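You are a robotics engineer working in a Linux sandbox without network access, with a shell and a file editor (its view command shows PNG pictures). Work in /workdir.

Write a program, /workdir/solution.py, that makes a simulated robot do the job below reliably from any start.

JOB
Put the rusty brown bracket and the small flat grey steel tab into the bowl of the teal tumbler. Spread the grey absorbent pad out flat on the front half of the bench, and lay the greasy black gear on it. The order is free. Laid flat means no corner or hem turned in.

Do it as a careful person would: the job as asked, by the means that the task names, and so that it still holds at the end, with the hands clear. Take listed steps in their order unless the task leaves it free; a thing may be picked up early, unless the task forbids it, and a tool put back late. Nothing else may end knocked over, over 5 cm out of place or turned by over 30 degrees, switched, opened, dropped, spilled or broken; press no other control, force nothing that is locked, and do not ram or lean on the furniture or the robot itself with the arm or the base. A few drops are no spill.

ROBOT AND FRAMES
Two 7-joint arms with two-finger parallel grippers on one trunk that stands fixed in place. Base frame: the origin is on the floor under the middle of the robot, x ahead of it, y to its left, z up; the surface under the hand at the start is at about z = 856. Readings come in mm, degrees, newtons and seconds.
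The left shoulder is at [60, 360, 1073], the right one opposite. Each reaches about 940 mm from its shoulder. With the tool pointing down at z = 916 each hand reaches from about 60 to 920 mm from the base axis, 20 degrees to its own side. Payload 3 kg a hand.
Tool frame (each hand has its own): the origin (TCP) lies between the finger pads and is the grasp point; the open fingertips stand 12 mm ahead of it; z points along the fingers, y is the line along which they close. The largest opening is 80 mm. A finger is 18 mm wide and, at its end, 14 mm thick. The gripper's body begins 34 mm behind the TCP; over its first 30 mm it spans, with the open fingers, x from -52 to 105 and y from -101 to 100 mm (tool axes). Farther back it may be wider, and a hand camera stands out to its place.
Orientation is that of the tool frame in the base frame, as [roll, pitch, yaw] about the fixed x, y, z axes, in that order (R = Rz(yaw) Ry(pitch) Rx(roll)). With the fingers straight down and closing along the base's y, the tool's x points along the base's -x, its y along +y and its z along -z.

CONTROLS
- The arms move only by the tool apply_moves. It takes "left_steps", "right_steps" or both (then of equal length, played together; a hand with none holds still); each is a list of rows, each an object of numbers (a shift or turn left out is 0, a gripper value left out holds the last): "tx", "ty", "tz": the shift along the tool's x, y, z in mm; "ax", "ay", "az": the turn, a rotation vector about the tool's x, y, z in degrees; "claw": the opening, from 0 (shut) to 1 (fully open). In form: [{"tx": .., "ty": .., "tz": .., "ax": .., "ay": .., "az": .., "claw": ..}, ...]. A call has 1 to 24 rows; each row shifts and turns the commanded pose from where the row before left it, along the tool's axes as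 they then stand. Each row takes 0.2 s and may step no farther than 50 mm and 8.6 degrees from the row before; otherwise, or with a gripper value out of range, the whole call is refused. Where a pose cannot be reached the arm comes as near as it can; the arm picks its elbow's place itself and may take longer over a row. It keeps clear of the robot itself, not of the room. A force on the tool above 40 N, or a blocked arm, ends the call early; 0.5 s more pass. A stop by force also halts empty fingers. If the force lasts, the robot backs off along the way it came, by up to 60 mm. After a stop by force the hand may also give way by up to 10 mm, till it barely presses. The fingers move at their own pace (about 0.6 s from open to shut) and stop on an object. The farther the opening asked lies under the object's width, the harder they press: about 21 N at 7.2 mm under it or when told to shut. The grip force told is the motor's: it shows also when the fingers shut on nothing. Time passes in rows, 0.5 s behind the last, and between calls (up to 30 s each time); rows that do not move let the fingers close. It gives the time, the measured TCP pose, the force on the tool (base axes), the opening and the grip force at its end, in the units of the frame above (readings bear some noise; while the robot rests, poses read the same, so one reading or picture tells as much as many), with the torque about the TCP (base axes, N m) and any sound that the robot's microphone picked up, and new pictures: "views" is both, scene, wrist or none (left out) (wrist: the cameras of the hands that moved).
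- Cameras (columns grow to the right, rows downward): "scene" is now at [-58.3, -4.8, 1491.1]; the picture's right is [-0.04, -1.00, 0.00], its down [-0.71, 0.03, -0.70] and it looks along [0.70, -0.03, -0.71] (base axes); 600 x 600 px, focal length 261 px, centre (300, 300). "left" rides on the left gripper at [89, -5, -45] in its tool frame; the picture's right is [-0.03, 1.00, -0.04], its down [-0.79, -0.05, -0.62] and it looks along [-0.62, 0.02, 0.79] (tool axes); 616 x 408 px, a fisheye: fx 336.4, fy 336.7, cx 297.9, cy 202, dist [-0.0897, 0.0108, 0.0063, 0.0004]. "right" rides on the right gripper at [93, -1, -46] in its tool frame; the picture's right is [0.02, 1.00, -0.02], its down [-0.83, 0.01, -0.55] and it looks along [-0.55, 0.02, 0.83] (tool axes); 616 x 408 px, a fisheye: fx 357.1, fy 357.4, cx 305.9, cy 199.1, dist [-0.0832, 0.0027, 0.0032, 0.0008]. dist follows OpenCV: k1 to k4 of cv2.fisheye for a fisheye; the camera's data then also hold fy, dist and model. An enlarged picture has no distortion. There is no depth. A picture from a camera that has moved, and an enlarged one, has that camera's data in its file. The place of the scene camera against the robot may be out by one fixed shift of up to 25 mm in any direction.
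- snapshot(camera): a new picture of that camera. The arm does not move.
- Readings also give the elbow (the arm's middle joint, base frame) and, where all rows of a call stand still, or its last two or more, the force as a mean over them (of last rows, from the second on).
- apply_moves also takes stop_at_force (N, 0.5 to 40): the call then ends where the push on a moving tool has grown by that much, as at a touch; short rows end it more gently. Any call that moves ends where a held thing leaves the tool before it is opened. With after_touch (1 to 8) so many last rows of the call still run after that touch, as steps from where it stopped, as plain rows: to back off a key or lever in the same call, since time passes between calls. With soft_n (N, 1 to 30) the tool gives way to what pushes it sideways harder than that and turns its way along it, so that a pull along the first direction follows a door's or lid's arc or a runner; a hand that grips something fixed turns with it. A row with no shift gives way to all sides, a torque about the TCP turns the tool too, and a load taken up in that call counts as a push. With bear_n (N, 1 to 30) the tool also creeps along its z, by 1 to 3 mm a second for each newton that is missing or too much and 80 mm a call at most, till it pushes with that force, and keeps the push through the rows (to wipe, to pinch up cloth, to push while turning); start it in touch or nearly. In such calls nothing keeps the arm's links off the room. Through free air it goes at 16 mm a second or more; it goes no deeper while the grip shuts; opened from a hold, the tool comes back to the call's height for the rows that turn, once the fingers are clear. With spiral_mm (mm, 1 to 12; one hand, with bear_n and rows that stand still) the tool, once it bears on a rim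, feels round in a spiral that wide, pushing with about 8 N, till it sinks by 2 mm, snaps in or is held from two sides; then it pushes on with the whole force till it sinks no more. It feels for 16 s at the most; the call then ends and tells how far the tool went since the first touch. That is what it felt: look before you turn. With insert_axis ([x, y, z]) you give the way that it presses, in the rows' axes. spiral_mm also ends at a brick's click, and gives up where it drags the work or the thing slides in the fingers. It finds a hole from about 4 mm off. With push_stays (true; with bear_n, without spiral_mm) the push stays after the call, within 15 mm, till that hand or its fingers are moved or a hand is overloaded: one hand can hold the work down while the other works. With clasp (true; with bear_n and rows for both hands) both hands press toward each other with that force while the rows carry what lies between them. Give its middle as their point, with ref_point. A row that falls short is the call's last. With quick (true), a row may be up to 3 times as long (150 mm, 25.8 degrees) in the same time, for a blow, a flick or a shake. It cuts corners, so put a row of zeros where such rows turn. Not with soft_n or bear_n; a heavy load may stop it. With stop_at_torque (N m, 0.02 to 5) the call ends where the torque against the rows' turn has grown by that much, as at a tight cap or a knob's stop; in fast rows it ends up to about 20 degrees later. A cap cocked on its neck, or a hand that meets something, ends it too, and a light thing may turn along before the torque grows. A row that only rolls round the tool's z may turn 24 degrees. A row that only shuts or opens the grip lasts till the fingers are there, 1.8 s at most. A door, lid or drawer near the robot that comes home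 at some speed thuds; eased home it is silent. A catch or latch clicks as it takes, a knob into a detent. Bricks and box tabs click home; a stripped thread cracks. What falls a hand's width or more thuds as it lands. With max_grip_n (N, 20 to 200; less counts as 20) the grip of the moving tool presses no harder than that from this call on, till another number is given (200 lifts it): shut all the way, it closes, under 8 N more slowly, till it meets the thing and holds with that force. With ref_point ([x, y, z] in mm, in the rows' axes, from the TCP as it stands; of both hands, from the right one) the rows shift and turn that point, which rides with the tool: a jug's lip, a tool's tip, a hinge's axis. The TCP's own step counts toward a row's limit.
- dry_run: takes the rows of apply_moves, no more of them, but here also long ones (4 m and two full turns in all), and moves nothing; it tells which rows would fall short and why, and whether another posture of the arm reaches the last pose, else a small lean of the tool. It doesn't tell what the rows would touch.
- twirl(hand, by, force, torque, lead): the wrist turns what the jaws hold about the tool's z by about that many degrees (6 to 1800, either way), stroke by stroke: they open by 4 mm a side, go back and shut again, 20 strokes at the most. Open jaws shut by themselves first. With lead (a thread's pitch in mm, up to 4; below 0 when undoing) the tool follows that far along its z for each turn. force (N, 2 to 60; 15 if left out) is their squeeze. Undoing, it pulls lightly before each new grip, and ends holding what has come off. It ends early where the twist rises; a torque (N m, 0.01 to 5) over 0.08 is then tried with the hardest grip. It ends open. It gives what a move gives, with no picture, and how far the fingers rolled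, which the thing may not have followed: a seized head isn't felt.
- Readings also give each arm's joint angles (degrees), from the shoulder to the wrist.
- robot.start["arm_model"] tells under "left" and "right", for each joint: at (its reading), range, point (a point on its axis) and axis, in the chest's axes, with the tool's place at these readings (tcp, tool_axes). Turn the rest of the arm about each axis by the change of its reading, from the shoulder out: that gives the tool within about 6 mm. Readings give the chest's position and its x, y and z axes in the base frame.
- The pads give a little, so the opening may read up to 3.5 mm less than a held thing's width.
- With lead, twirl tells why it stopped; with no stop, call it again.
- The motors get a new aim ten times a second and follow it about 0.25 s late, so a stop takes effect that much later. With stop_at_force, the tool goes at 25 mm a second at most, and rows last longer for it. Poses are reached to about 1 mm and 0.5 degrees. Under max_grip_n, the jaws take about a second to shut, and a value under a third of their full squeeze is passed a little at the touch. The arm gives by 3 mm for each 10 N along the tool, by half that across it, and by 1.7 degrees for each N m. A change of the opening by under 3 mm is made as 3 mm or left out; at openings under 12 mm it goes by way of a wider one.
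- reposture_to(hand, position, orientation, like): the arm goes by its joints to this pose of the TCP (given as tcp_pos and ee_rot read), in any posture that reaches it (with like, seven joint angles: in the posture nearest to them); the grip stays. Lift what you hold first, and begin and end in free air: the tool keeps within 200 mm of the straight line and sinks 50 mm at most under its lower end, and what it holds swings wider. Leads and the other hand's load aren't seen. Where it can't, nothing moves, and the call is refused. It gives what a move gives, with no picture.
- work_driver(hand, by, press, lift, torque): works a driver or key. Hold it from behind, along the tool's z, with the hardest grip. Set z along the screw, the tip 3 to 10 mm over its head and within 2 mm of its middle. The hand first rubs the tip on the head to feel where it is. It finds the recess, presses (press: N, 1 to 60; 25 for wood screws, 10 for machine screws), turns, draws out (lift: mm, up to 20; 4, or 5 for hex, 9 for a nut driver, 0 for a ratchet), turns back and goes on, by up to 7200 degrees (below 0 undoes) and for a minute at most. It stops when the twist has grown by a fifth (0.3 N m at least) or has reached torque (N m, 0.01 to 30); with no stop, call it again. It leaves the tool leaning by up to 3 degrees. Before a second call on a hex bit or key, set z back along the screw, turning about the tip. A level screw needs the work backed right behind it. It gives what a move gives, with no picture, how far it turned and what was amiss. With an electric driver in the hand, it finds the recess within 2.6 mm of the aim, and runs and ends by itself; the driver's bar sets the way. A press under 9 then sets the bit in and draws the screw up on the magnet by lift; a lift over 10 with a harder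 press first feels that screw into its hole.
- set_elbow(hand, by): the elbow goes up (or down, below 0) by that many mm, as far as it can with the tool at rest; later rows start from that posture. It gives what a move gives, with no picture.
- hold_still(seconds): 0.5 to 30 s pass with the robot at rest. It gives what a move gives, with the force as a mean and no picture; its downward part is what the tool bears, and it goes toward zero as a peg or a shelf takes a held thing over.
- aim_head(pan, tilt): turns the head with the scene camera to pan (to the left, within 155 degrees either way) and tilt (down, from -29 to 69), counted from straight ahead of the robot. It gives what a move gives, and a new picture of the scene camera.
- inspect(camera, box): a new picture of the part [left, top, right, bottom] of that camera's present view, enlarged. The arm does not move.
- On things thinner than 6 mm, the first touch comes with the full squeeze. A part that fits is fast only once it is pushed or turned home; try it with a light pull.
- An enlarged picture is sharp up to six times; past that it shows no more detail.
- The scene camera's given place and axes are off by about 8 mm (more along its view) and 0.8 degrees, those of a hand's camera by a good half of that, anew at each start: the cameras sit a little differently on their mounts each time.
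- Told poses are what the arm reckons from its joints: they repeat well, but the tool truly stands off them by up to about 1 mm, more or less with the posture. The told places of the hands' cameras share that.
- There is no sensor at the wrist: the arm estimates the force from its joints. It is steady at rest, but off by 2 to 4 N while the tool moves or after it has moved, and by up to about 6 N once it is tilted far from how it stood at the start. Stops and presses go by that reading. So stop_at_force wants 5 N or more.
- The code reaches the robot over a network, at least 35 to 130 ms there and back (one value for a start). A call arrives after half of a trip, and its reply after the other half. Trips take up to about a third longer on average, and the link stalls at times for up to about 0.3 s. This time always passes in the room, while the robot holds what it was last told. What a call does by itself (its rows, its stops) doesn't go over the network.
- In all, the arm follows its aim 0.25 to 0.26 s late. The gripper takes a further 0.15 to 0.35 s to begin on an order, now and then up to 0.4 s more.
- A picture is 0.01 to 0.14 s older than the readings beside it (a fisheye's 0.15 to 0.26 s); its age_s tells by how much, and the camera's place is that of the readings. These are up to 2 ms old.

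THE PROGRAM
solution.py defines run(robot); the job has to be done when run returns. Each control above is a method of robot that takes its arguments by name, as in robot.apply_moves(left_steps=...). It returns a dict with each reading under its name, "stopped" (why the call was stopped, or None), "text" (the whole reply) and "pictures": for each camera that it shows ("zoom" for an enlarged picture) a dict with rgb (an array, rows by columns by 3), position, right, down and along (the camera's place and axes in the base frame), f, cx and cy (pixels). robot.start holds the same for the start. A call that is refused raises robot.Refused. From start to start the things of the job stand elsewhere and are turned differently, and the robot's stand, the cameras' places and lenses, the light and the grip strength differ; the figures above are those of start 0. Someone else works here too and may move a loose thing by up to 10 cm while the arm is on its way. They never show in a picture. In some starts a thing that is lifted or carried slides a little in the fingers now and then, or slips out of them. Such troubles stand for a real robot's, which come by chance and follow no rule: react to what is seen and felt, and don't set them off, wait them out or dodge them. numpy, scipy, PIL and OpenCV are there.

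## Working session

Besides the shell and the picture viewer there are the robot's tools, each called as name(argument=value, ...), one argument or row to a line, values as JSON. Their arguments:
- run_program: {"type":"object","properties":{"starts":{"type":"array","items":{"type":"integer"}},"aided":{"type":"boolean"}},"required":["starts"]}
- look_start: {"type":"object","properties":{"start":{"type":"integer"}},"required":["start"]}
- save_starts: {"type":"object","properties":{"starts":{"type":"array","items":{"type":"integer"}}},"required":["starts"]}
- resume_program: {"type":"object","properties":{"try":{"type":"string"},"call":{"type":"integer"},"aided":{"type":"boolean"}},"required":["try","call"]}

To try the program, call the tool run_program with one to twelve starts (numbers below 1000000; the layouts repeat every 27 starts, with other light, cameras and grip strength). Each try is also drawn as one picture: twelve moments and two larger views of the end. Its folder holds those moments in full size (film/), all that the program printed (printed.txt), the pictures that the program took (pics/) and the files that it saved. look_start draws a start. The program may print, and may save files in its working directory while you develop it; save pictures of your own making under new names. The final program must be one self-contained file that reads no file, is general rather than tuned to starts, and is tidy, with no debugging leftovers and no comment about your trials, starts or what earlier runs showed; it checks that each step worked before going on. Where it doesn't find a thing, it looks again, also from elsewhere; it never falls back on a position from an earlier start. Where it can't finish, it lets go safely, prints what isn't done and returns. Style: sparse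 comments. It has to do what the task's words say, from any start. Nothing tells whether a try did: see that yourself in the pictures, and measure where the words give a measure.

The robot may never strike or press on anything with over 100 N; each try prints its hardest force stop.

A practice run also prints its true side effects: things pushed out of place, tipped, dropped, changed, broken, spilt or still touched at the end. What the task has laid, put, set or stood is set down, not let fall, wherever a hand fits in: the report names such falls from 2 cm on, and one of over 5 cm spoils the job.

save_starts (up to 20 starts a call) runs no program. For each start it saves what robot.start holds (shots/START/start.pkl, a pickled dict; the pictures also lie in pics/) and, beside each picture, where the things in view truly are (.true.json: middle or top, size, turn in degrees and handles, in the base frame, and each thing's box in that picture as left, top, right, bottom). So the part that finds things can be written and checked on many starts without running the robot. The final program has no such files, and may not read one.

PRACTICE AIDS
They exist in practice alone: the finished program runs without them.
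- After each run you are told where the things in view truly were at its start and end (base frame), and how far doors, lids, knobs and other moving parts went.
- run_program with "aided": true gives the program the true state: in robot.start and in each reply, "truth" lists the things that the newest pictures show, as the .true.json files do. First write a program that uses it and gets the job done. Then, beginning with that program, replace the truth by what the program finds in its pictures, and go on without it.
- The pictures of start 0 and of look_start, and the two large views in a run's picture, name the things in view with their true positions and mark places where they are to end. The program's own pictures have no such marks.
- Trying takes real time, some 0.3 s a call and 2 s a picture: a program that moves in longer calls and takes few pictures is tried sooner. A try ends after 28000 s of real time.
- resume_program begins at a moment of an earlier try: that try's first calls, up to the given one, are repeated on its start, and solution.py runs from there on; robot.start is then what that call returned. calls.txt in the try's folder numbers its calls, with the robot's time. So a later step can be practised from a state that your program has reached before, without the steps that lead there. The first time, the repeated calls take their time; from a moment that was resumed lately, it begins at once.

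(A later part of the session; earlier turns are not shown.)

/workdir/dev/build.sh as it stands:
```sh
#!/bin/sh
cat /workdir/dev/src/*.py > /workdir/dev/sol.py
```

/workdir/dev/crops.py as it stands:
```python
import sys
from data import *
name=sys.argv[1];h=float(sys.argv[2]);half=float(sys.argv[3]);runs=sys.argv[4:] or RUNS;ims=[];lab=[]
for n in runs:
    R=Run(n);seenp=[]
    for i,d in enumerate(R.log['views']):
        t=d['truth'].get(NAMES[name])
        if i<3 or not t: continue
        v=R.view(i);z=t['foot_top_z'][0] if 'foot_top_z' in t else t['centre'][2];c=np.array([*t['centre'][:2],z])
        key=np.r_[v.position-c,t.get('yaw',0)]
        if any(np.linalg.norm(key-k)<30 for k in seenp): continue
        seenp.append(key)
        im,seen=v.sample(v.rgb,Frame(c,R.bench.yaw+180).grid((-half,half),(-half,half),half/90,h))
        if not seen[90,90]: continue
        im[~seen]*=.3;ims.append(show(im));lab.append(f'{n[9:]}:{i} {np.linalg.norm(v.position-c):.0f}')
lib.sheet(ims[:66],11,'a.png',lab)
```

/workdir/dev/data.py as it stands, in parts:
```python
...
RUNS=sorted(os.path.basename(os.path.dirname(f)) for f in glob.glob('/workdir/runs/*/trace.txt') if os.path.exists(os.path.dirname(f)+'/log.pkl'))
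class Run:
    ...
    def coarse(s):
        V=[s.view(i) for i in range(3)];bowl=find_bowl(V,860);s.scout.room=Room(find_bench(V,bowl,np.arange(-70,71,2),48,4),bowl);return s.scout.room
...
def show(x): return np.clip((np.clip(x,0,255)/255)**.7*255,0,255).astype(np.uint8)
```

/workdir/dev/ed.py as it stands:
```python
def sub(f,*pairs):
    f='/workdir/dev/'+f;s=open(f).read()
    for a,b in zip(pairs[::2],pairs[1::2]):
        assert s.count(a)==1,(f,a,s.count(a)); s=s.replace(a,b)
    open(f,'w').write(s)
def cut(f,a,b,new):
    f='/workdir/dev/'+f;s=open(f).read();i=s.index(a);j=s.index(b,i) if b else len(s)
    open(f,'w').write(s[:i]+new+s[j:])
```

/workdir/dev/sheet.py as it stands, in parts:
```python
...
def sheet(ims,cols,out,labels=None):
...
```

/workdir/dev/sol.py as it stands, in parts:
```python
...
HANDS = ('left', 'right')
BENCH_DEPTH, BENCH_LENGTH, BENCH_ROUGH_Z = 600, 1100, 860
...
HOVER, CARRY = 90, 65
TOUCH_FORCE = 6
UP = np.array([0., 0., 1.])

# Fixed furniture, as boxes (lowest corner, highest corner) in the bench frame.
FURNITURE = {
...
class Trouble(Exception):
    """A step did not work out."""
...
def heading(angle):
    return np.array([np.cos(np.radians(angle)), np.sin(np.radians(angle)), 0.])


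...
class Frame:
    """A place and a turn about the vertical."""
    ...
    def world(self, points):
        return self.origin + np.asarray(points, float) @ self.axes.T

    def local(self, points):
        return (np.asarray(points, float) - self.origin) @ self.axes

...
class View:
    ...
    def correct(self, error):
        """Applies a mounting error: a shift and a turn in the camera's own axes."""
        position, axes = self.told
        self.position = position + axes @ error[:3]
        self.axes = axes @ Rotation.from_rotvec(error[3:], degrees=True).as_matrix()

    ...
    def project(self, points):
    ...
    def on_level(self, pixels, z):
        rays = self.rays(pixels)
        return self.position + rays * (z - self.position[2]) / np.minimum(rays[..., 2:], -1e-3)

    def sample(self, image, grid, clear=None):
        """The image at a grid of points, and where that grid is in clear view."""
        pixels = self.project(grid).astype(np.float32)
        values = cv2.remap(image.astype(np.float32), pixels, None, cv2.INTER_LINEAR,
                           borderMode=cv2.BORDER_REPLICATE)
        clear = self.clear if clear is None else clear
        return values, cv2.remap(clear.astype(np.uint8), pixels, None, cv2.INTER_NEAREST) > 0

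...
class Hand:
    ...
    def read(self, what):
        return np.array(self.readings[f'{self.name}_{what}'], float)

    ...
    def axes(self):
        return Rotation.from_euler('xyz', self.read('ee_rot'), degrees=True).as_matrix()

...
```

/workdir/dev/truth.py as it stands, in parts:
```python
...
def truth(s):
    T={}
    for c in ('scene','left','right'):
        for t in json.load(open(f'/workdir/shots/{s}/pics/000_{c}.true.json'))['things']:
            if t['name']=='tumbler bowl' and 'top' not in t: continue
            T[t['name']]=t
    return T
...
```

View /tmp/g.png

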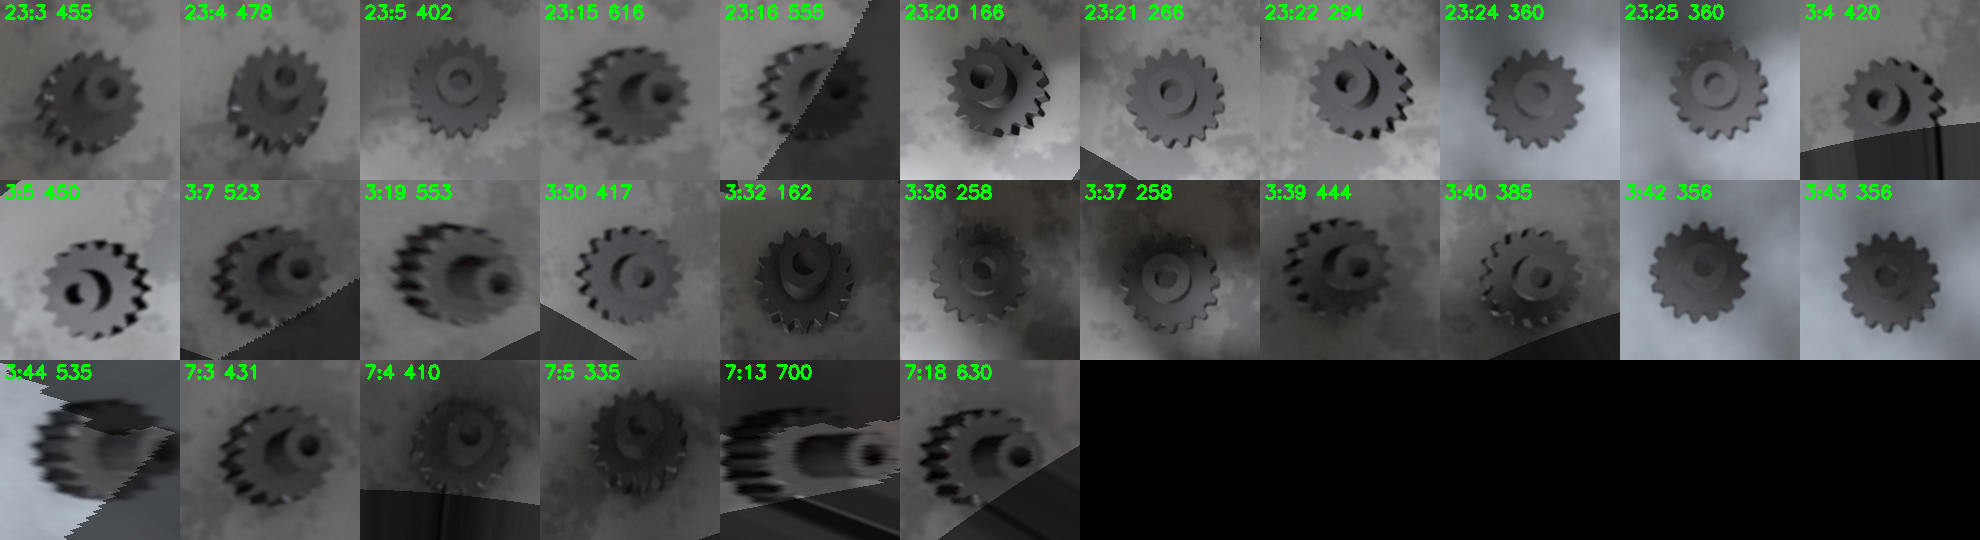

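View /tmp/t.png

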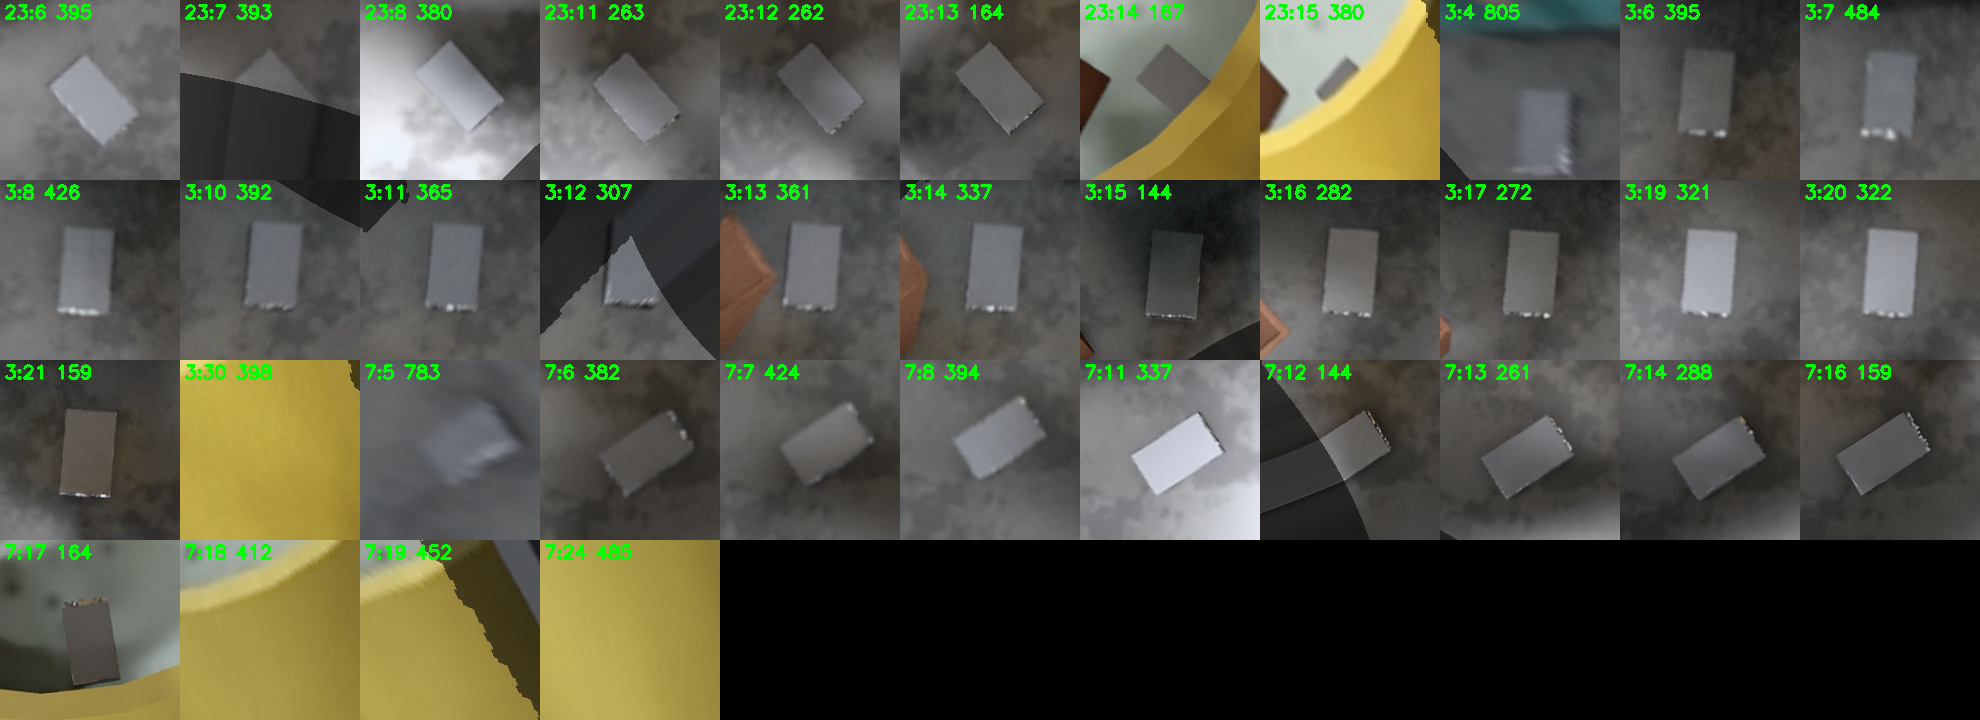

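View /workdir/dev/a.png

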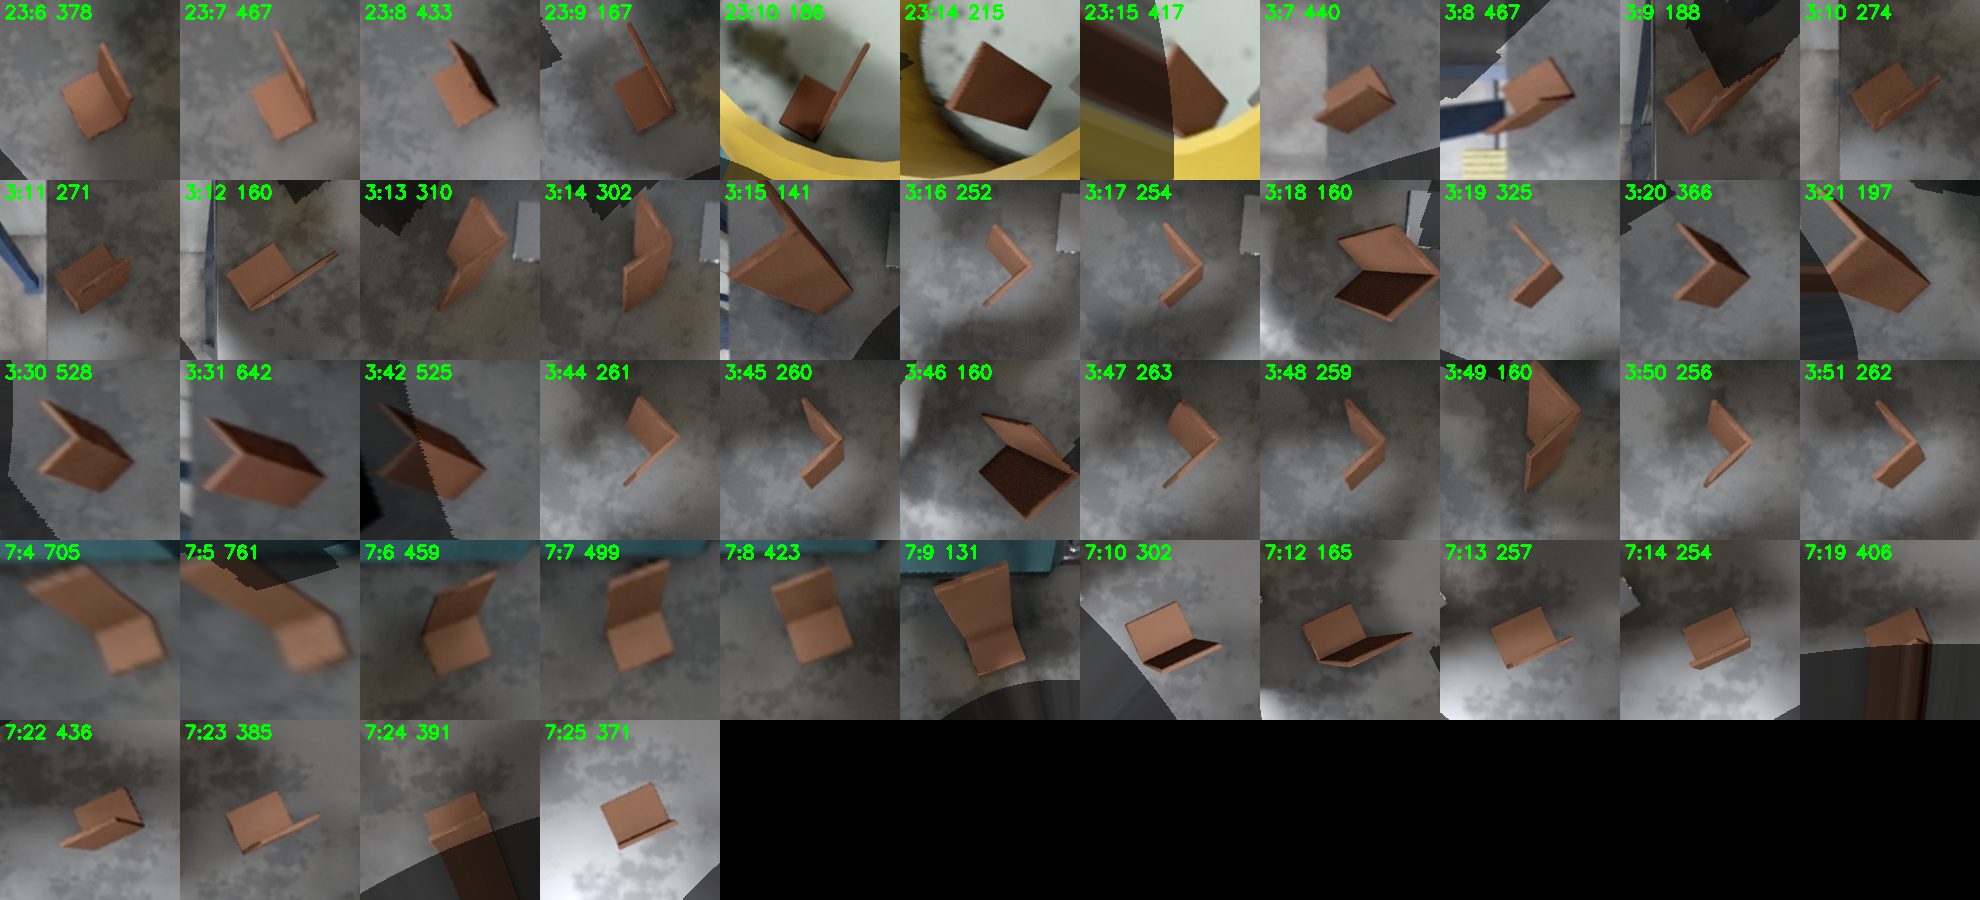

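```bash
cd /workdir/dev && export PYTHONDONTWRITEBYTECODE=1 && cat > /tmp/e.py <<'E'
import sys;sys.path.insert(0,'/workdir/dev')
from ed import *
s=open('/workdir/dev/src/30_room.py').read()
s+='''def matched_stains(first, second, bench, search):
    """Pixels at which two views show the same stains of the bench top."""
    step, half = 1.5, 16
    grid = bench.grid((0, BENCH_DEPTH), (-BENCH_LENGTH / 2, BENCH_LENGTH / 2), step)
    textures, usable = [], True
    for view, margin in ((first, half), (second, half + search)):
        values, seen = view.sample(np.log(view.grey + 10), grid)
        textures.append(np.clip(values - cv2.GaussianBlur(values, (0, 0), 4), -0.08, 0.08))
        seen &= np.linalg.norm(grid - view.position, axis=2) < 680
        usable &= cv2.erode(seen.astype(np.uint8), np.ones((2 * margin + 1,) * 2), borderValue=0) > 0
    here, there = [], []
    for row, column in np.argwhere(usable[::20, ::20]) * 20:
        patch, window = (texture[row - m:row + m + 1, column - m:column + m + 1]
                         for texture, m in zip(textures, (half, half + search)))
        likeness = cv2.matchTemplate(window, patch, cv2.TM_CCOEFF_NORMED)
        _, best, _, place = cv2.minMaxLoc(cv2.resize(likeness, None, fx=5, fy=5, interpolation=cv2.INTER_CUBIC))
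        if best > 0.65:
            here.append(grid[row, column])
            there.append(here[-1] + bench.axes[:, :2] @ ((np.array(place[::-1]) - 2) / 5 - search) * step)
    return first.project(np.reshape(here, (-1, 3))), second.project(np.reshape(there, (-1, 3)))


def calibrate(views, bench, search):
    """The hand cameras' mounting errors and the bench's height that make all views agree on its top."""
    pairs = [(a, b, *matched_stains(a, b, bench, search)) for a, b in itertools.combinations(views, 2)]
    if sum(len(pair[2]) for pair in pairs) < 30:
        raise Trouble('the views of the bench cannot be matched')

    def unpack(x):
        return dict(zip(HANDS, x[:12].reshape(2, 6) * MOUNT_PLAY)), BENCH_ROUGH_Z + 8 * x[12]

    def misses(x):
        errors, z = unpack(x)
        for view in views:
            view.correct(errors[view.camera])
        gaps = [(a.on_level(here, z) - b.on_level(there, z))[:, :2].ravel() for a, b, here, there in pairs]
        gaps = np.concatenate(gaps)
        return np.r_[np.sign(gaps) * np.sqrt(np.log1p(gaps ** 2)), PRIOR * x]

    fit = least_squares(misses, np.zeros(13))
    calibrate.info = [len(p[2]) for p in pairs], np.median(abs(fit.fun))
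    misses(fit.x)
    return unpack(fit.x)


'''
open('/workdir/dev/src/30_room.py','w').write(s)
sub('src/10_head.py',"TOUCH_FORCE = 6\n","TOUCH_FORCE = 6\nMOUNT_PLAY = np.array([3, 3, 4, 0.35, 0.35, 0.35])\nPRIOR = 1\n")
E
python /tmp/e.py; ./build.sh; cat > c1.py <<'E'
import sol,time,sys
from data import *
for n in sys.argv[1:] or RUNS:
  R=Run(n);room=R.coarse();V=[R.view(i) for i in range(3,9)];print(n,[v.camera[0] for v in V],R.bench.origin[2])
  for sol.PRIOR in (.3,1,3):
    B=room.bench
    for v in V:v.correct(np.zeros(6))
    for s in (20,5):
        t=time.time();e,z=calibrate(V,B,s);B=Frame([*B.origin[:2],z],B.yaw)
        print(sol.PRIOR,s,round(time.time()-t,1),e['left']*[1,1,1,10,10,10],e['right']*[1,1,1,10,10,10],round(z-R.bench.origin[2],1),calibrate.info)
E
timeout 500 python c1.py
```

```text
008_start23 ['r', 'r', 'r', 'r', 'r', 'r'] 855.0
0.3 20 2.8 [0. 0. 0. 0. 0. 0.] [5.1 1.6 1.  0.6 0.8 1.1] -1.1 ([139, 128, 8, 19, 13, 119, 33, 58, 25, 14, 27, 18, 113, 110, 108], np.float64(0.3846194892271618))
0.3 5 3.1 [0. 0. 0. 0. 0. 0.] [5.1 1.6 1.1 0.7 0.8 1.1] -1.2 ([167, 163, 15, 28, 22, 149, 46, 76, 37, 26, 40, 26, 130, 131, 127], np.float64(0.42738200384471375))
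1 20 2.4 [0. 0. 0. 0. 0. 0.] [5.1 1.6 1.  0.6 0.8 1.1] -1.1 ([139, 128, 8, 19, 13, 119, 33, 58, 25, 14, 27, 18, 113, 110, 108], np.float64(0.38530639594157495))
1 5 2.2 [0. 0. 0. 0. 0. 0.] [5.1 1.6 1.1 0.7 0.8 1.1] -1.2 ([167, 163, 15, 28, 22, 149, 46, 76, 37, 26, 40, 26, 130, 131, 127], np.float64(0.4269799115940872))
3 20 2.0 [0. 0. 0. 0. 0. 0.] [5.  1.6 1.  0.6 0.9 1.1] -1.1 ([139, 128, 8, 19, 13, 119, 33, 58, 25, 14, 27, 18, 113, 110, 108], np.float64(0.38960623903118047))
3 5 2.2 [0. 0. 0. 0. 0. 0.] [5.  1.6 1.1 0.7 0.9 1.1] -1.2 ([167, 163, 15, 28, 22, 149, 46, 76, 36, 26, 40, 26, 130, 131, 127], np.float64(0.42487742365305725))
008_start3 ['r', 'r', 'r', 'l', 'l', 'l'] 861.0
0.3 20 2.2 [-3.2  2.   4.3  3.6  4.7  0.8] [-4.3  6.1  4.9  1.  -4.8 10.2] -1.4 ([182, 140, 18, 39, 55, 143, 56, 82, 49, 11, 24, 20, 134, 123, 133], np.float64(0.4655196567603014))
0.3 5 2.5 [-2.8  1.9  4.5  3.4  4.1  1. ] [-4.5  5.8  4.6  0.5 -4.6 10.2] -1.4 ([197, 173, 25, 55, 58, 184, 66, 100, 63, 22, 38, 26, 146, 144, 149], np.float64(0.5213919109563676))
1 20 2.3 [-3.1  1.9  4.3  3.5  4.6  0.8] [-4.3  6.1  4.9  1.  -4.8 10.2] -1.4 ([182, 140, 18, 39, 55, 143, 56, 82, 49, 11, 24, 20, 134, 123, 133], np.float64(0.4694658598561158))
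1 5 2.9 [-2.7  1.9  4.5  3.4  4.   1. ] [-4.5  5.8  4.6  0.5 -4.6 10.2] -1.3 ([197, 173, 25, 55, 58, 184, 66, 100, 63, 22, 38, 26, 146, 144, 149], np.float64(0.5232680583515257))
3 20 2.1 [-2.6  1.7  4.4  3.1  3.9  0.8] [-4.4  5.9  4.7  0.7 -4.7 10.1] -1.3 ([182, 140, 18, 39, 55, 143, 56, 82, 49, 11, 24, 20, 134, 123, 133], np.float64(0.47277293347907756))
3 5 2.8 [-2.5  1.8  4.6  3.3  3.7  1. ] [-4.4  5.7  4.5  0.4 -4.6 10.1] -1.3 ([197, 173, 25, 55, 58, 184, 66, 100, 63, 22, 38, 26, 147, 144, 149], np.float64(0.5336891298764335))
008_start7 ['r', 'r', 'r', 'r', 'r', 'r'] 853.0
0.3 20 2.1 [0. 0. 0. 0. 0. 0.] [ 6.9  0.7 -3.   3.5  1.2  1.4] -0.6 ([166, 183, 3, 23, 3, 210, 57, 67, 25, 53, 46, 7, 158, 130, 129], np.float64(0.8429341336916903))
0.3 5 2.2 [0. 0. 0. 0. 0. 0.] [ 7.2  0.8 -3.2  3.5  0.8  1.3] -0.3 ([192, 196, 19, 36, 16, 227, 77, 84, 37, 71, 62, 11, 179, 151, 148], np.float64(0.7497093703515093))
1 20 2.4 [0. 0. 0. 0. 0. 0.] [ 6.9  0.7 -3.   3.5  1.2  1.4] -0.5 ([166, 183, 3, 23, 3, 210, 57, 67, 25, 53, 46, 7, 158, 130, 129], np.float64(0.8449885672903938))
1 5 2.5 [0. 0. 0. 0. 0. 0.] [ 7.2  0.8 -3.2  3.5  0.9  1.3] -0.3 ([192, 196, 19, 36, 16, 227, 77, 84, 37, 71, 62, 11, 179, 151, 148], np.float64(0.7510044418922167))
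3 20 2.3 [0. 0. 0. 0. 0. 0.] [ 6.7  0.6 -3.   3.4  1.4  1.4] -0.5 ([166, 183, 3, 23, 3, 210, 57, 67, 25, 53, 46, 7, 158, 130, 129], np.float64(0.8461828554457611))
3 5 2.5 [0. 0. 0. 0. 0. 0.] [ 7.1  0.7 -3.2  3.5  1.   1.3] -0.3 ([192, 196, 19, 36, 16, 227, 77, 84, 37, 71, 62, 11, 179, 151, 148], np.float64(0.7524755505303252))
```

```bash
cd /workdir/dev && export PYTHONDONTWRITEBYTECODE=1 && cat > c2.py <<'E'
import sol,time,sys
from data import *
np.set_printoptions(precision=2)
for n in sys.argv[1:] or RUNS:
    R=Run(n);room=R.coarse();V=[R.view(i) for i in range(3,9)];B=room.bench
    for s in (20,5):
        e,z=calibrate(V,B,s);B=Frame([*B.origin[:2],z],B.yaw)
    print(n)
    for i in range(3,len(R.log['views'])):
        v=R.view(i);v.correct(e[v.camera]);P=[];Q=[]
        for w in V:
            if w.id!=i:
                a,b=matched_stains(v,w,B,8);P.append(a);Q.append(w.on_level(b,z))
        P=np.concatenate(P);Q=np.concatenate(Q)
        if len(P)<10: print(i,'few');continue
        d=(v.on_level(P,z)-Q)[:,:2]
        def f(x):
            v.correct(e[v.camera]+x);return np.r_[(v.on_level(P,z)-Q)[:,:2].ravel(),x/MOUNT_PLAY]
        r=least_squares(f,np.zeros(6),loss='cauchy')
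        print(i,v.camera[0],len(P),np.median(d,0),np.median(abs(d)).round(2),'own',r.x,np.median(abs(r.fun)).round(2),R.log['views'][i]['picture'].get('age_s'))
E
timeout 500 python c2.py 008_start7 008_start23; sed -n 1,40p ../runs/008_start7/trace.txt | cut -c1-220
```

```text
008_start7
3 r 440 [0.43 0.37] 1.12 own [ 2.01 -1.37  1.6  -0.11 -0.11 -0.08] 0.73 0.194
4 r 598 [-1.02 -3.19] 2.54 own [ 0.89  0.85 -0.89 -0.21  0.06 -0.11] 0.27 0.204
5 r 545 [0.23 1.69] 0.85 own [-0.2  -2.7  -0.96 -0.2  -0.    0.13] 0.7 0.188
6 r 490 [-0.16  0.16] 0.53 own [ 0.38  0.5   1.45  0.07 -0.1  -0.07] 0.45 0.183
7 r 518 [-0.06  0.16] 0.58 own [-0.   -0.05  0.85  0.01 -0.07  0.04] 0.5 0.197
8 r 349 [ 0.27 -0.16] 0.88 own [ 0.7  -0.39 -2.79 -0.12  0.03 -0.03] 0.3 0.197
9 l 91 [-1.47 -5.84] 4.48 own [-3.8   3.49 -0.39 -0.1   0.7   0.16] 0.57 0.209
10 l 551 [-7.84  0.81] 4.74 own [-3.    3.46  0.77 -0.38  0.53 -0.  ] 0.34 0.212
11 l 389 [-0.76 -4.54] 2.95 own [-2.5   0.7  -0.25 -0.69  0.53 -0.12] 0.5 0.221
12 l 124 [-6.77  5.47] 6.06 own [-2.29  4.66  1.35 -0.34  0.29  0.02] 0.31 0.219
13 l 407 [-6.3 -0.1] 4.12 own [-2.93  4.34  1.28 -0.27  0.49 -0.02] 0.34 0.224
14 l 388 [-2.33 -4.89] 3.14 own [-3.26  3.34  0.4  -0.29  0.55 -0.09] 0.35 0.22
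15 l 129 [-6.4   4.02] 4.64 own [-1.93  3.96  1.92 -0.29  0.35 -0.2 ] 0.25 0.205
16 l 163 [-6.31  3.59] 4.74 own [-1.89  3.86  1.39 -0.43  0.3   0.01] 0.36 0.21
17 l 16 [-6.02 -7.07] 6.08 own [ 4.24  0.27  0.7  -0.12  0.61 -1.32] 0.93 0.217
18 l 768 [-7.06 -2.63] 5.49 own [-2.39  2.78  0.09 -0.5   0.47  0.1 ] 0.46 0.215
19 l 845 [-6.87 -4.52] 5.83 own [-2.16  3.9  -0.13 -0.41  0.46 -0.12] 0.52 0.22
20 l 96 [-6.03 -1.31] 4.38 own [-2.7   3.99 -0.2  -0.21  0.46 -0.09] 0.89 0.222
21 l 671 [-7.79 -2.03] 5.02 own [-2.16  3.49  1.58 -0.51  0.56 -0.01] 0.39 0.209
22 l 731 [-1.99 -6.5 ] 3.32 own [-1.99  4.34 -0.66 -0.3   0.4  -0.1 ] 0.45 0.229
23 l 640 [-8.2  -0.76] 5.27 own [-3.22  3.27  0.87 -0.5   0.4   0.1 ] 0.38 0.205
24 l 630 [-2.36 -7.  ] 4.38 own [-3.46  4.77  1.01 -0.16  0.61  0.11] 0.61 0.205
25 l 495 [ 0.94 -5.25] 3.52 own [-3.24  3.72  0.12 -0.17  0.62  0.04] 0.54 0.206
26 l 773 [-6.99 -2.63] 4.88 own [-2.15  2.9   0.27 -0.5   0.44  0.08] 0.56 0.202
27 l 849 [-5.68 -4.58] 5.18 own [-1.95  3.41 -0.28 -0.4   0.48 -0.07] 0.56 0.224
28 l 772 [-6.98 -4.03] 5.48 own [-1.55  2.74  1.32 -0.5   0.51  0.  ] 0.54 0.209
29 l 853 [-5.64 -4.7 ] 5.16 own [-1.91  3.54 -0.1  -0.38  0.48 -0.06] 0.56 0.221
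30 l 380 [-6.61 -0.48] 3.59 own [-1.71  5.12  1.47 -0.18  0.37 -0.01] 0.42 0.21
31 l 357 [-1.87 -4.66] 2.95 own [-4.54  4.6   0.1   0.03  0.81  0.01] 0.42 0.22
32 l 121 [-7.01  4.9 ] 5.62 own [-1.52  3.78  1.36 -0.42  0.23 -0.01] 0.28 0.222
33 l 386 [-6.25  0.4 ] 3.66 own [-2.73  5.57  1.34 -0.03  0.38 -0.04] 0.41 0.226
34 l 358 [-2.13 -4.66] 3.12 own [-4.77  4.91  0.24  0.06  0.81  0.06] 0.39 0.223
35 l 116 [-6.71  5.28] 5.96 own [-2.07  4.19  0.85 -0.36  0.28  0.01] 0.31 0.201
36 l 383 [-6.18 -0.29] 3.64 own [-2.08  5.18  1.18 -0.1   0.4  -0.01] 0.41 0.226
37 l 358 [-2.07 -4.89] 3.14 own [-4.52  4.86  0.18  0.01  0.79  0.03] 0.39 0.228
38 l 119 [-6.99  5.06] 5.99 own [-1.79  4.38  1.22 -0.38  0.28  0.  ] 0.29 0.227
39 l 775 [-7.19 -2.79] 4.56 own [-2.04  2.91  0.47 -0.48  0.46 -0.04] 0.54 0.217
40 l 857 [-4.72 -3.77] 4.27 own [-2.45  2.44  0.83 -0.36  0.44  0.  ] 0.55 0.222
41 l 764 [-7.8  -2.29] 4.73 own [-2.2   3.01 -0.09 -0.54  0.43 -0.04] 0.54 0.211
42 l 848 [-5.95 -4.2 ] 5.16 own [-1.5   3.42  0.38 -0.43  0.31  0.04] 0.54 0.209
43 l 778 [-6.64 -3.21] 4.81 own [-1.87  2.41  1.   -0.5   0.47  0.01] 0.53 0.212
44 l 848 [-5.64 -4.9 ] 5.35 own [-2.16  3.53  0.5  -0.38  0.52 -0.06] 0.54 0.217
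008_start23
3 r 382 [0.16 0.3 ] 0.42 own [ 0.64 -1.08  1.23 -0.16 -0.06 -0.03] 0.28 0.162
4 r 459 [-0.27 -0.27] 0.42 own [ 0.62 -1.38 -0.98 -0.18 -0.04  0.01] 0.26 0.168
5 r 397 [ 0.04 -0.16] 0.42 own [-0.92  0.8  -0.34  0.11  0.14  0.05] 0.34 0.188
6 r 331 [-0.39 -0.5 ] 0.54 own [ 0.45 -0.72 -0.36 -0.03 -0.01 -0.1 ] 0.29 0.16
7 r 385 [0.46 0.27] 0.5 own [-0.64  1.02 -0.03  0.13  0.02  0.02] 0.32 0.169
8 r 334 [-0.04  0.4 ] 0.42 own [-1.43  0.5  -0.6   0.05  0.15  0.06] 0.41 0.182
9 r 85 [ 1.08 -0.08] 0.65 own [-0.98 -0.69 -0.39  0.01  0.17  0.1 ] 0.17 0.176
10 r 153 [ 0.07 -1.04] 0.88 own [ 1.98  1.11  0.03  0.28 -0.13 -0.04] 0.53 0.162
11 r 272 [0.39 0.04] 0.39 own [ 0.18  0.81  0.28  0.15 -0.09  0.  ] 0.26 0.163
12 r 312 [0.42 0.04] 0.42 own [-1.01  0.05 -0.57  0.08  0.16  0.02] 0.31 0.16
13 r 111 [1.04 0.3 ] 0.96 own [-0.52 -0.97 -0.31 -0.04 -0.02  0.01] 0.2 0.173
14 r 27 [0.27 1.08] 0.65 own [-0.73 -0.65 -0.5  -0.06 -0.03  0.01] 0.17 0.191
15 r 694 [-0.3   0.23] 0.42 own [ 0.46 -0.29  0.41 -0.09 -0.06  0.07] 0.3 0.168
16 r 722 [-0.07  0.62] 0.42 own [ 0.03 -0.02  0.22 -0.03 -0.03 -0.05] 0.32 0.166
17 r 139 [1.23 0.3 ] 1.03 own [-0.92 -0.16  0.23  0.05 -0.15  0.09] 0.38 0.177
18 r 405 [2.   1.11] 1.62 own [ 0.3  -0.04  0.7  -0.05 -0.27 -0.2 ] 0.28 0.185
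19 r 390 [-0.3   0.42] 0.46 own [-0.1   0.94 -0.22  0.08  0.   -0.03] 0.29 0.185
20 r 149 [1.04 1.27] 1.12 own [ 0.83 -1.81 -0.14 -0.19 -0.38  0.39] 0.19 0.172
21 r 237 [0.42 0.07] 0.39 own [-0.05 -0.05  0.56 -0.01 -0.05 -0.04] 0.22 0.163
22 r 243 [0.39 0.42] 0.42 own [-0.13 -0.23  0.41  0.01 -0.03 -0.1 ] 0.23 0.173
23 r 109 [0.62 0.5 ] 0.6 own [-0.14 -0.97  0.14 -0.12 -0.05 -0.08] 0.21 0.163
24 r 390 [0.12 0.62] 0.46 own [ 0.21  0.27  0.45 -0.03 -0.05 -0.01] 0.23 0.19
25 r 367 [-0.04  0.46] 0.42 own [-0.11  0.81 -0.3   0.13  0.   -0.06] 0.23 0.166
   view 0 scene {'tab': ([533.0, 297.0, 854.0], -18.0, 0), 'bracket': ([674.0, 312.0, 873.0], 149.0, 0), 'gear': ([932.0, -277.0, 867.0], -138.0, 0), 'pad': ([920.0, 264.0, 854.0], None, None)}
   view 1 right {'tab': ([533.0, 297.0, 854.0], -18.0, 0), 'bracket': ([674.0, 312.0, 873.0], 149.0, 0), 'gear': ([932.0, -277.0, 867.0], -138.0, 0), 'pad': ([920.0, 264.0, 854.0], None, None)}
   view 2 left {'tab': ([533.0, 297.0, 854.0], -18.0, 0), 'bracket': ([674.0, 312.0, 873.0], 149.0, 0), 'gear': ([932.0, -277.0, 867.0], -138.0, 0), 'pad': ([920.0, 264.0, 854.0], None, None)}
3.0 l 6  [153.9 551.2 513. ] [-20.   -0.3] F [ 0.8 -0.5 -1.1] w 80.0 q [ -5 -34  -8 105  -5 109   6] 
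5.9 r 11  [  71.4 -162.7  262.2] [-50.1  15. ] F [0.6 0.7 1.7] w 80.0 q [21 25 -2 80 -8 62 33] 
   view 3 right {'tab': ([533.0, 297.0, 854.0], -18.0, 0), 'bracket': ([674.0, 312.0, 873.0], 149.0, 0), 'gear': ([932.0, -277.0, 867.0], -138.0, 0), 'pad': ([920.0, 264.0, 854.0], None, None)}
8.4 r 9  [  53.4 -279.8  344.4] [ 0.2 19.8] F [-0.1  0.3  0.1] w 80.0 q [  2  33   8  58   6  73 -33] 
   view 4 right {'tab': ([533.0, 297.0, 854.0], -18.0, 0), 'bracket': ([674.0, 312.0, 873.0], 149.0, 0), 'gear': ([932.0, -277.0, 867.0], -138.0, 0), 'pad': ([920.0, 264.0, 854.0], None, None)}
10.3 r 5  [  30.8 -344.6  262.4] [25.  15.1] F [-1.1  0.3 -0.2] w 80.0 q [ -4  47  11  43   5  83 -62] 
   view 5 right {'tab': ([533.0, 297.0, 854.0], -18.0, 0), 'bracket': ([674.0, 312.0, 873.0], 149.0, 0), 'gear': ([932.0, -277.0, 867.0], -138.0, 0), 'pad': ([920.0, 264.0, 854.0], None, None)}
14.4 r 16  [ 98.5 313.7 295. ] [-25.3  -0.2] F [-0.4 -0.9  0. ] w 80.0 q [ 49  42  15  44 -10  94  45] 
   view 6 right {'tab': ([533.0, 297.0, 854.0], -18.0, 0), 'bracket': ([674.0, 312.0, 873.0], 149.0, 0), 'gear': ([932.0, -277.0, 867.0], -138.0, 0), 'pad': ([920.0, 264.0, 854.0], None, None)}
16.5 r 6  [ 53.1 279.1 343.9] [ 0.1 20.1] F [0.8 0.2 0.7] w 80.0 q [ 39  11  18  91 -11  59  20] 
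   view 7 right {'tab': ([533.0, 297.0, 854.0], -18.0, 0), 'bracket': ([674.0, 312.0, 873.0], 149.0, 0), 'gear': ([932.0, -277.0, 867.0], -138.0, 0), 'pad': ([920.0, 264.0, 854.0], None, None)}
19.1 r 9  [119.5 219.8 293. ] [50.2  0.1] F [-1.1 -1.3 -1.5] w 80.0 q [ 39  43  21  45 -14  94 -37] 
   view 8 right {'tab': ([533.0, 297.0, 854.0], -18.0, 0), 'bracket': ([674.0, 312.0, 873.0], 149.0, 0), 'gear': ([932.0, -277.0, 867.0], -138.0, 0), 'pad': ([920.0, 264.0, 854.0], None, None)}
   note pad [3, 4, 5, 6, 7, 8] 1100 (array([439.8,  30. ,  -1. ]), 34, array([216.3, 175.8]), 'flat', '') ERR (array([0., 0., 0.]), 0)
   note bracket [3, 4, 5, 6, 7, 8] 1100 (array([277.1, 224.5,   0. ]), 149, array([0., 0.]), 'leg', '') ERR (array([0., 0., 0.]), 0)
   note gear [3, 4, 5, 6, 7, 8] 1100 (array([ 105.2, -395.1,    0. ]), -138, array([0., 0.]), 'flat', '') ERR (array([0., 0., 0.]), 0)
   note tab [3, 4, 5, 6, 7, 8] 1100 (array([158.3, 301.9,   0. ]), -18, array([0., 0.]), 'flat', '') ERR (array([0., 0., 0.]), 0)
24.1 r 18  [-459.5 -182.9  521.1] [-59.  -0.] F [-0.5  0.4  0. ] w 80.0 q [ -3 -35 -10 105  -6 109   7] 
27.5 l 14  [290.5 228.5  90.8] [19.8 22.1] F [-2.8  0.6 -0.9] w 80.0 q [ -4  19  12 116 -37  42  92] 
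   view 9 left {'tab': ([533.0, 297.0, 854.0], -18.0, 0), 'bracket': ([674.0, 312.0, 873.0], 149.0, 0), 'gear': ([932.0, -277.0, 867.0], -138.0, 0), 'pad': ([920.0, 264.0, 854.0], None, None)}
   note bracket [9] 14 (array([277.1, 224.5,   0. ]), 149, array([0., 0.]), 'leg', '') ERR (array([0., 0., 0.]), 0)
28.7 l 3  [290.6 228.7  90.8] [19.9 22.5] F [-2.8  1.2 -1.5] w 76.0 q [ -4  19  12 116 -37  42  93] 
29.7 l 2  [288.5 229.1  76. ] [19.8 21.7] F [-2.7  1.3 -0.5] w 76.0 q [ -4  20  11 116 -38  41  93] 
32.5 l 11 {'stop_at_force': 8} [288.8 228.5  27.1] [19.8 21.7] F [-0.9 -0.4 -0.6] w 76.0 q [ -3  26   9 116 -42  36  98] 
34.0 l 5 {'stop_at_force': 6} [288.9 229.2  20.5] [19.9 22.4] F [-1.4 -0.8 -0.7] w 76.0 q [ -2  26   8 116 -43  36  99] 
36.1 l 3  [288.8 229.1  20.5] [19.9 22.4] F [-1.7 -1.1 -0.7] w 50.0 q [ -2  26   8 116 -43  36  99] 
37.6 l 5  [288.6 229.   65.2] [19.9 22.4] F [-0.9  0.3 -1.5] w 50.0 q [ -3  21  10 116 -39  39  95] 
40.3 l 12  [258.7 254.4 252.6] [11.9 17.5] F [-0.6 -1.4  1.4] w 0.0 q [ -6   0  14 117 -18  56  68] ['heard: thud', 'stopped in row 9 (left hand): the held thing left the tool; the commanded pose is now the measured one'
42.5 l 8  [226.1 272.8 238.7] [-35.    5.4] F [-1.   0.3 -0.5] w 0.0 q [ -6  -4  10 122   0  57   9] 
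44.5 l 3  [226.2 272.8 238.6] [-34.9   5.4] F [-0.9  0.4 -0.4] w 80.0 q [ -6  -4  10 122   0  57   9] 
   view 10 left {'tab': ([533.0, 297.0, 854.0], -18.0, 0), 'bracket': ([572.0, 205.0, 873.0], 154.0, 90), 'gear': ([932.0, -277.0, 867.0], -138.0, 0), 'pad': ([920.0, 264.0, 854.0], None, None)}
47.5 l 12  [279.1 221.  248.8] [35.  -9.8] F [-0.4  1.7 -1.2] w 80.0 q [-5 13  7 97  8 73 74] 
   view 11 left {'tab': ([533.0, 297.0, 854.0], -18.0, 0), 'bracket': ([572.0, 205.0, 873.0], 154.0, 90), 'gear': ([932.0, -277.0, 867.0], -138.0, 0), 'pad': ([920.0, 264.0, 854.0], None, None)}
   note bracket [10, 11] 180 (array([130.4, 205.9,   0. ]), 154, array([0., 0.]), 'leg', '') ERR (array([0., 0., 0.]), 0)
51.5 l 16  [146.6 214.1  91.1] [-65.2  -0.1] F [-0.1  0.1 -0.2] w 80.0 q [ -2   9  17 128  -4  44  -9] 
   view 12 left {'tab': ([533.0, 297.0, 854.0], -18.0, 0), 'bracket': ([572.0, 205.0, 873.0], 154.0, 90), 'gear': ([932.0, -277.0, 867.0], -138.0, 0), 'pad': ([920.0, 264.0, 854.0], None, None)}
   note bracket [12] 14 (array([130.4, 205.9,   0. ]), 154, array([0., 0.]), 'leg', '') ERR (array([0., 0., 0.]), 0)
```

```bash
cd /workdir/dev && export PYTHONDONTWRITEBYTECODE=1 && sed -i 's#half/90#half/N#; s#seen\[90,90\]#seen[N,N]#; s#^name=sys#import os;N=int(os.environ.get("N",90))\nname=sys#; s#ims\[:66\],11#ims[:(1000//N)*(700//N)],1000//N#' crops.py && N=140 python crops.py pad 2 190; cp a.png /tmp/p.png; cat > /tmp/q.py <<'E'
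import sys;sys.path.insert(0,'/workdir/dev')
from data import *
R=Run('008_start23');ims=[]
for i in (20,21,23):
    v=R.view(i);v.correct(np.array([5.1,1.6,1.1,.07,.08,.11]));t=v.truth['greasy gear'];c=[*t['centre'][:2],854]
    g=Frame(c,t['yaw']).grid((-50,50),(-50,50),1/6,12);im=show(v.sample(v.rgb,g)[0]*1.5)
    for r in (30,33,36):cv2.circle(im,(300,300),r*6,(0,255,0),1)
    ims.append(im)
    a=np.arange(360);ring=v.sample(v.grey,Frame(c).world([[33*heading(x)+UP*12 for x in a]]))[0][0];print(np.argsort(-abs(np.fft.rfft(ring))[5:])[:3]+5)
lib.sheet(ims,3,'/workdir/dev/a.png')
for n in RUNS:
    R=Run(n);last=None
    for i,v in enumerate(R.log['views']):
        t=v['truth'].get('absorbent pad')
        if t and t['centre']!=last: last=t['centre'];print(n,i,R.bench.local(t['own_corners']).round().tolist(),t['top_z']-R.bench.origin[2],t['lies_open'])
E
python /tmp/q.py
```

```text
[15 17 18]
[15 16 18]
[15 17 14]
008_start23 0 [[539.0, -68.0, 0.0], [555.0, 107.0, 0.0], [339.0, 128.0, 0.0], [323.0, -48.0, 0.0]] 11.0 1.0
008_start23 18 [[255.0, -66.0, 0.0], [272.0, 105.0, 0.0], [56.0, 124.0, 0.0], [40.0, -47.0, 0.0]] 16.0 1.0
008_start23 24 [[255.0, -69.0, 0.0], [272.0, 105.0, 0.0], [57.0, 127.0, 0.0], [40.0, -47.0, 0.0]] 11.0 1.0
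008_start3 0 [[538.0, -67.0, 1.0], [555.0, 107.0, 1.0], [340.0, 128.0, 1.0], [323.0, -48.0, 1.0]] 11.0 1.0
008_start3 39 [[256.0, -67.0, 1.0], [274.0, 104.0, 1.0], [59.0, 125.0, 1.0], [41.0, -47.0, 1.0]] 16.0 1.0
008_start3 42 [[256.0, -70.0, 1.0], [274.0, 104.0, 1.0], [59.0, 127.0, 1.0], [41.0, -47.0, 1.0]] 11.0 1.0
008_start7 0 [[539.0, -68.0, 0.0], [556.0, 107.0, 0.0], [340.0, 128.0, 0.0], [324.0, -47.0, 0.0]] 11.0 1.0
008_start7 21 [[540.0, -67.0, 0.0], [559.0, 104.0, 0.0], [343.0, 127.0, 0.0], [325.0, -46.0, 0.0]] 16.0 1.0
```

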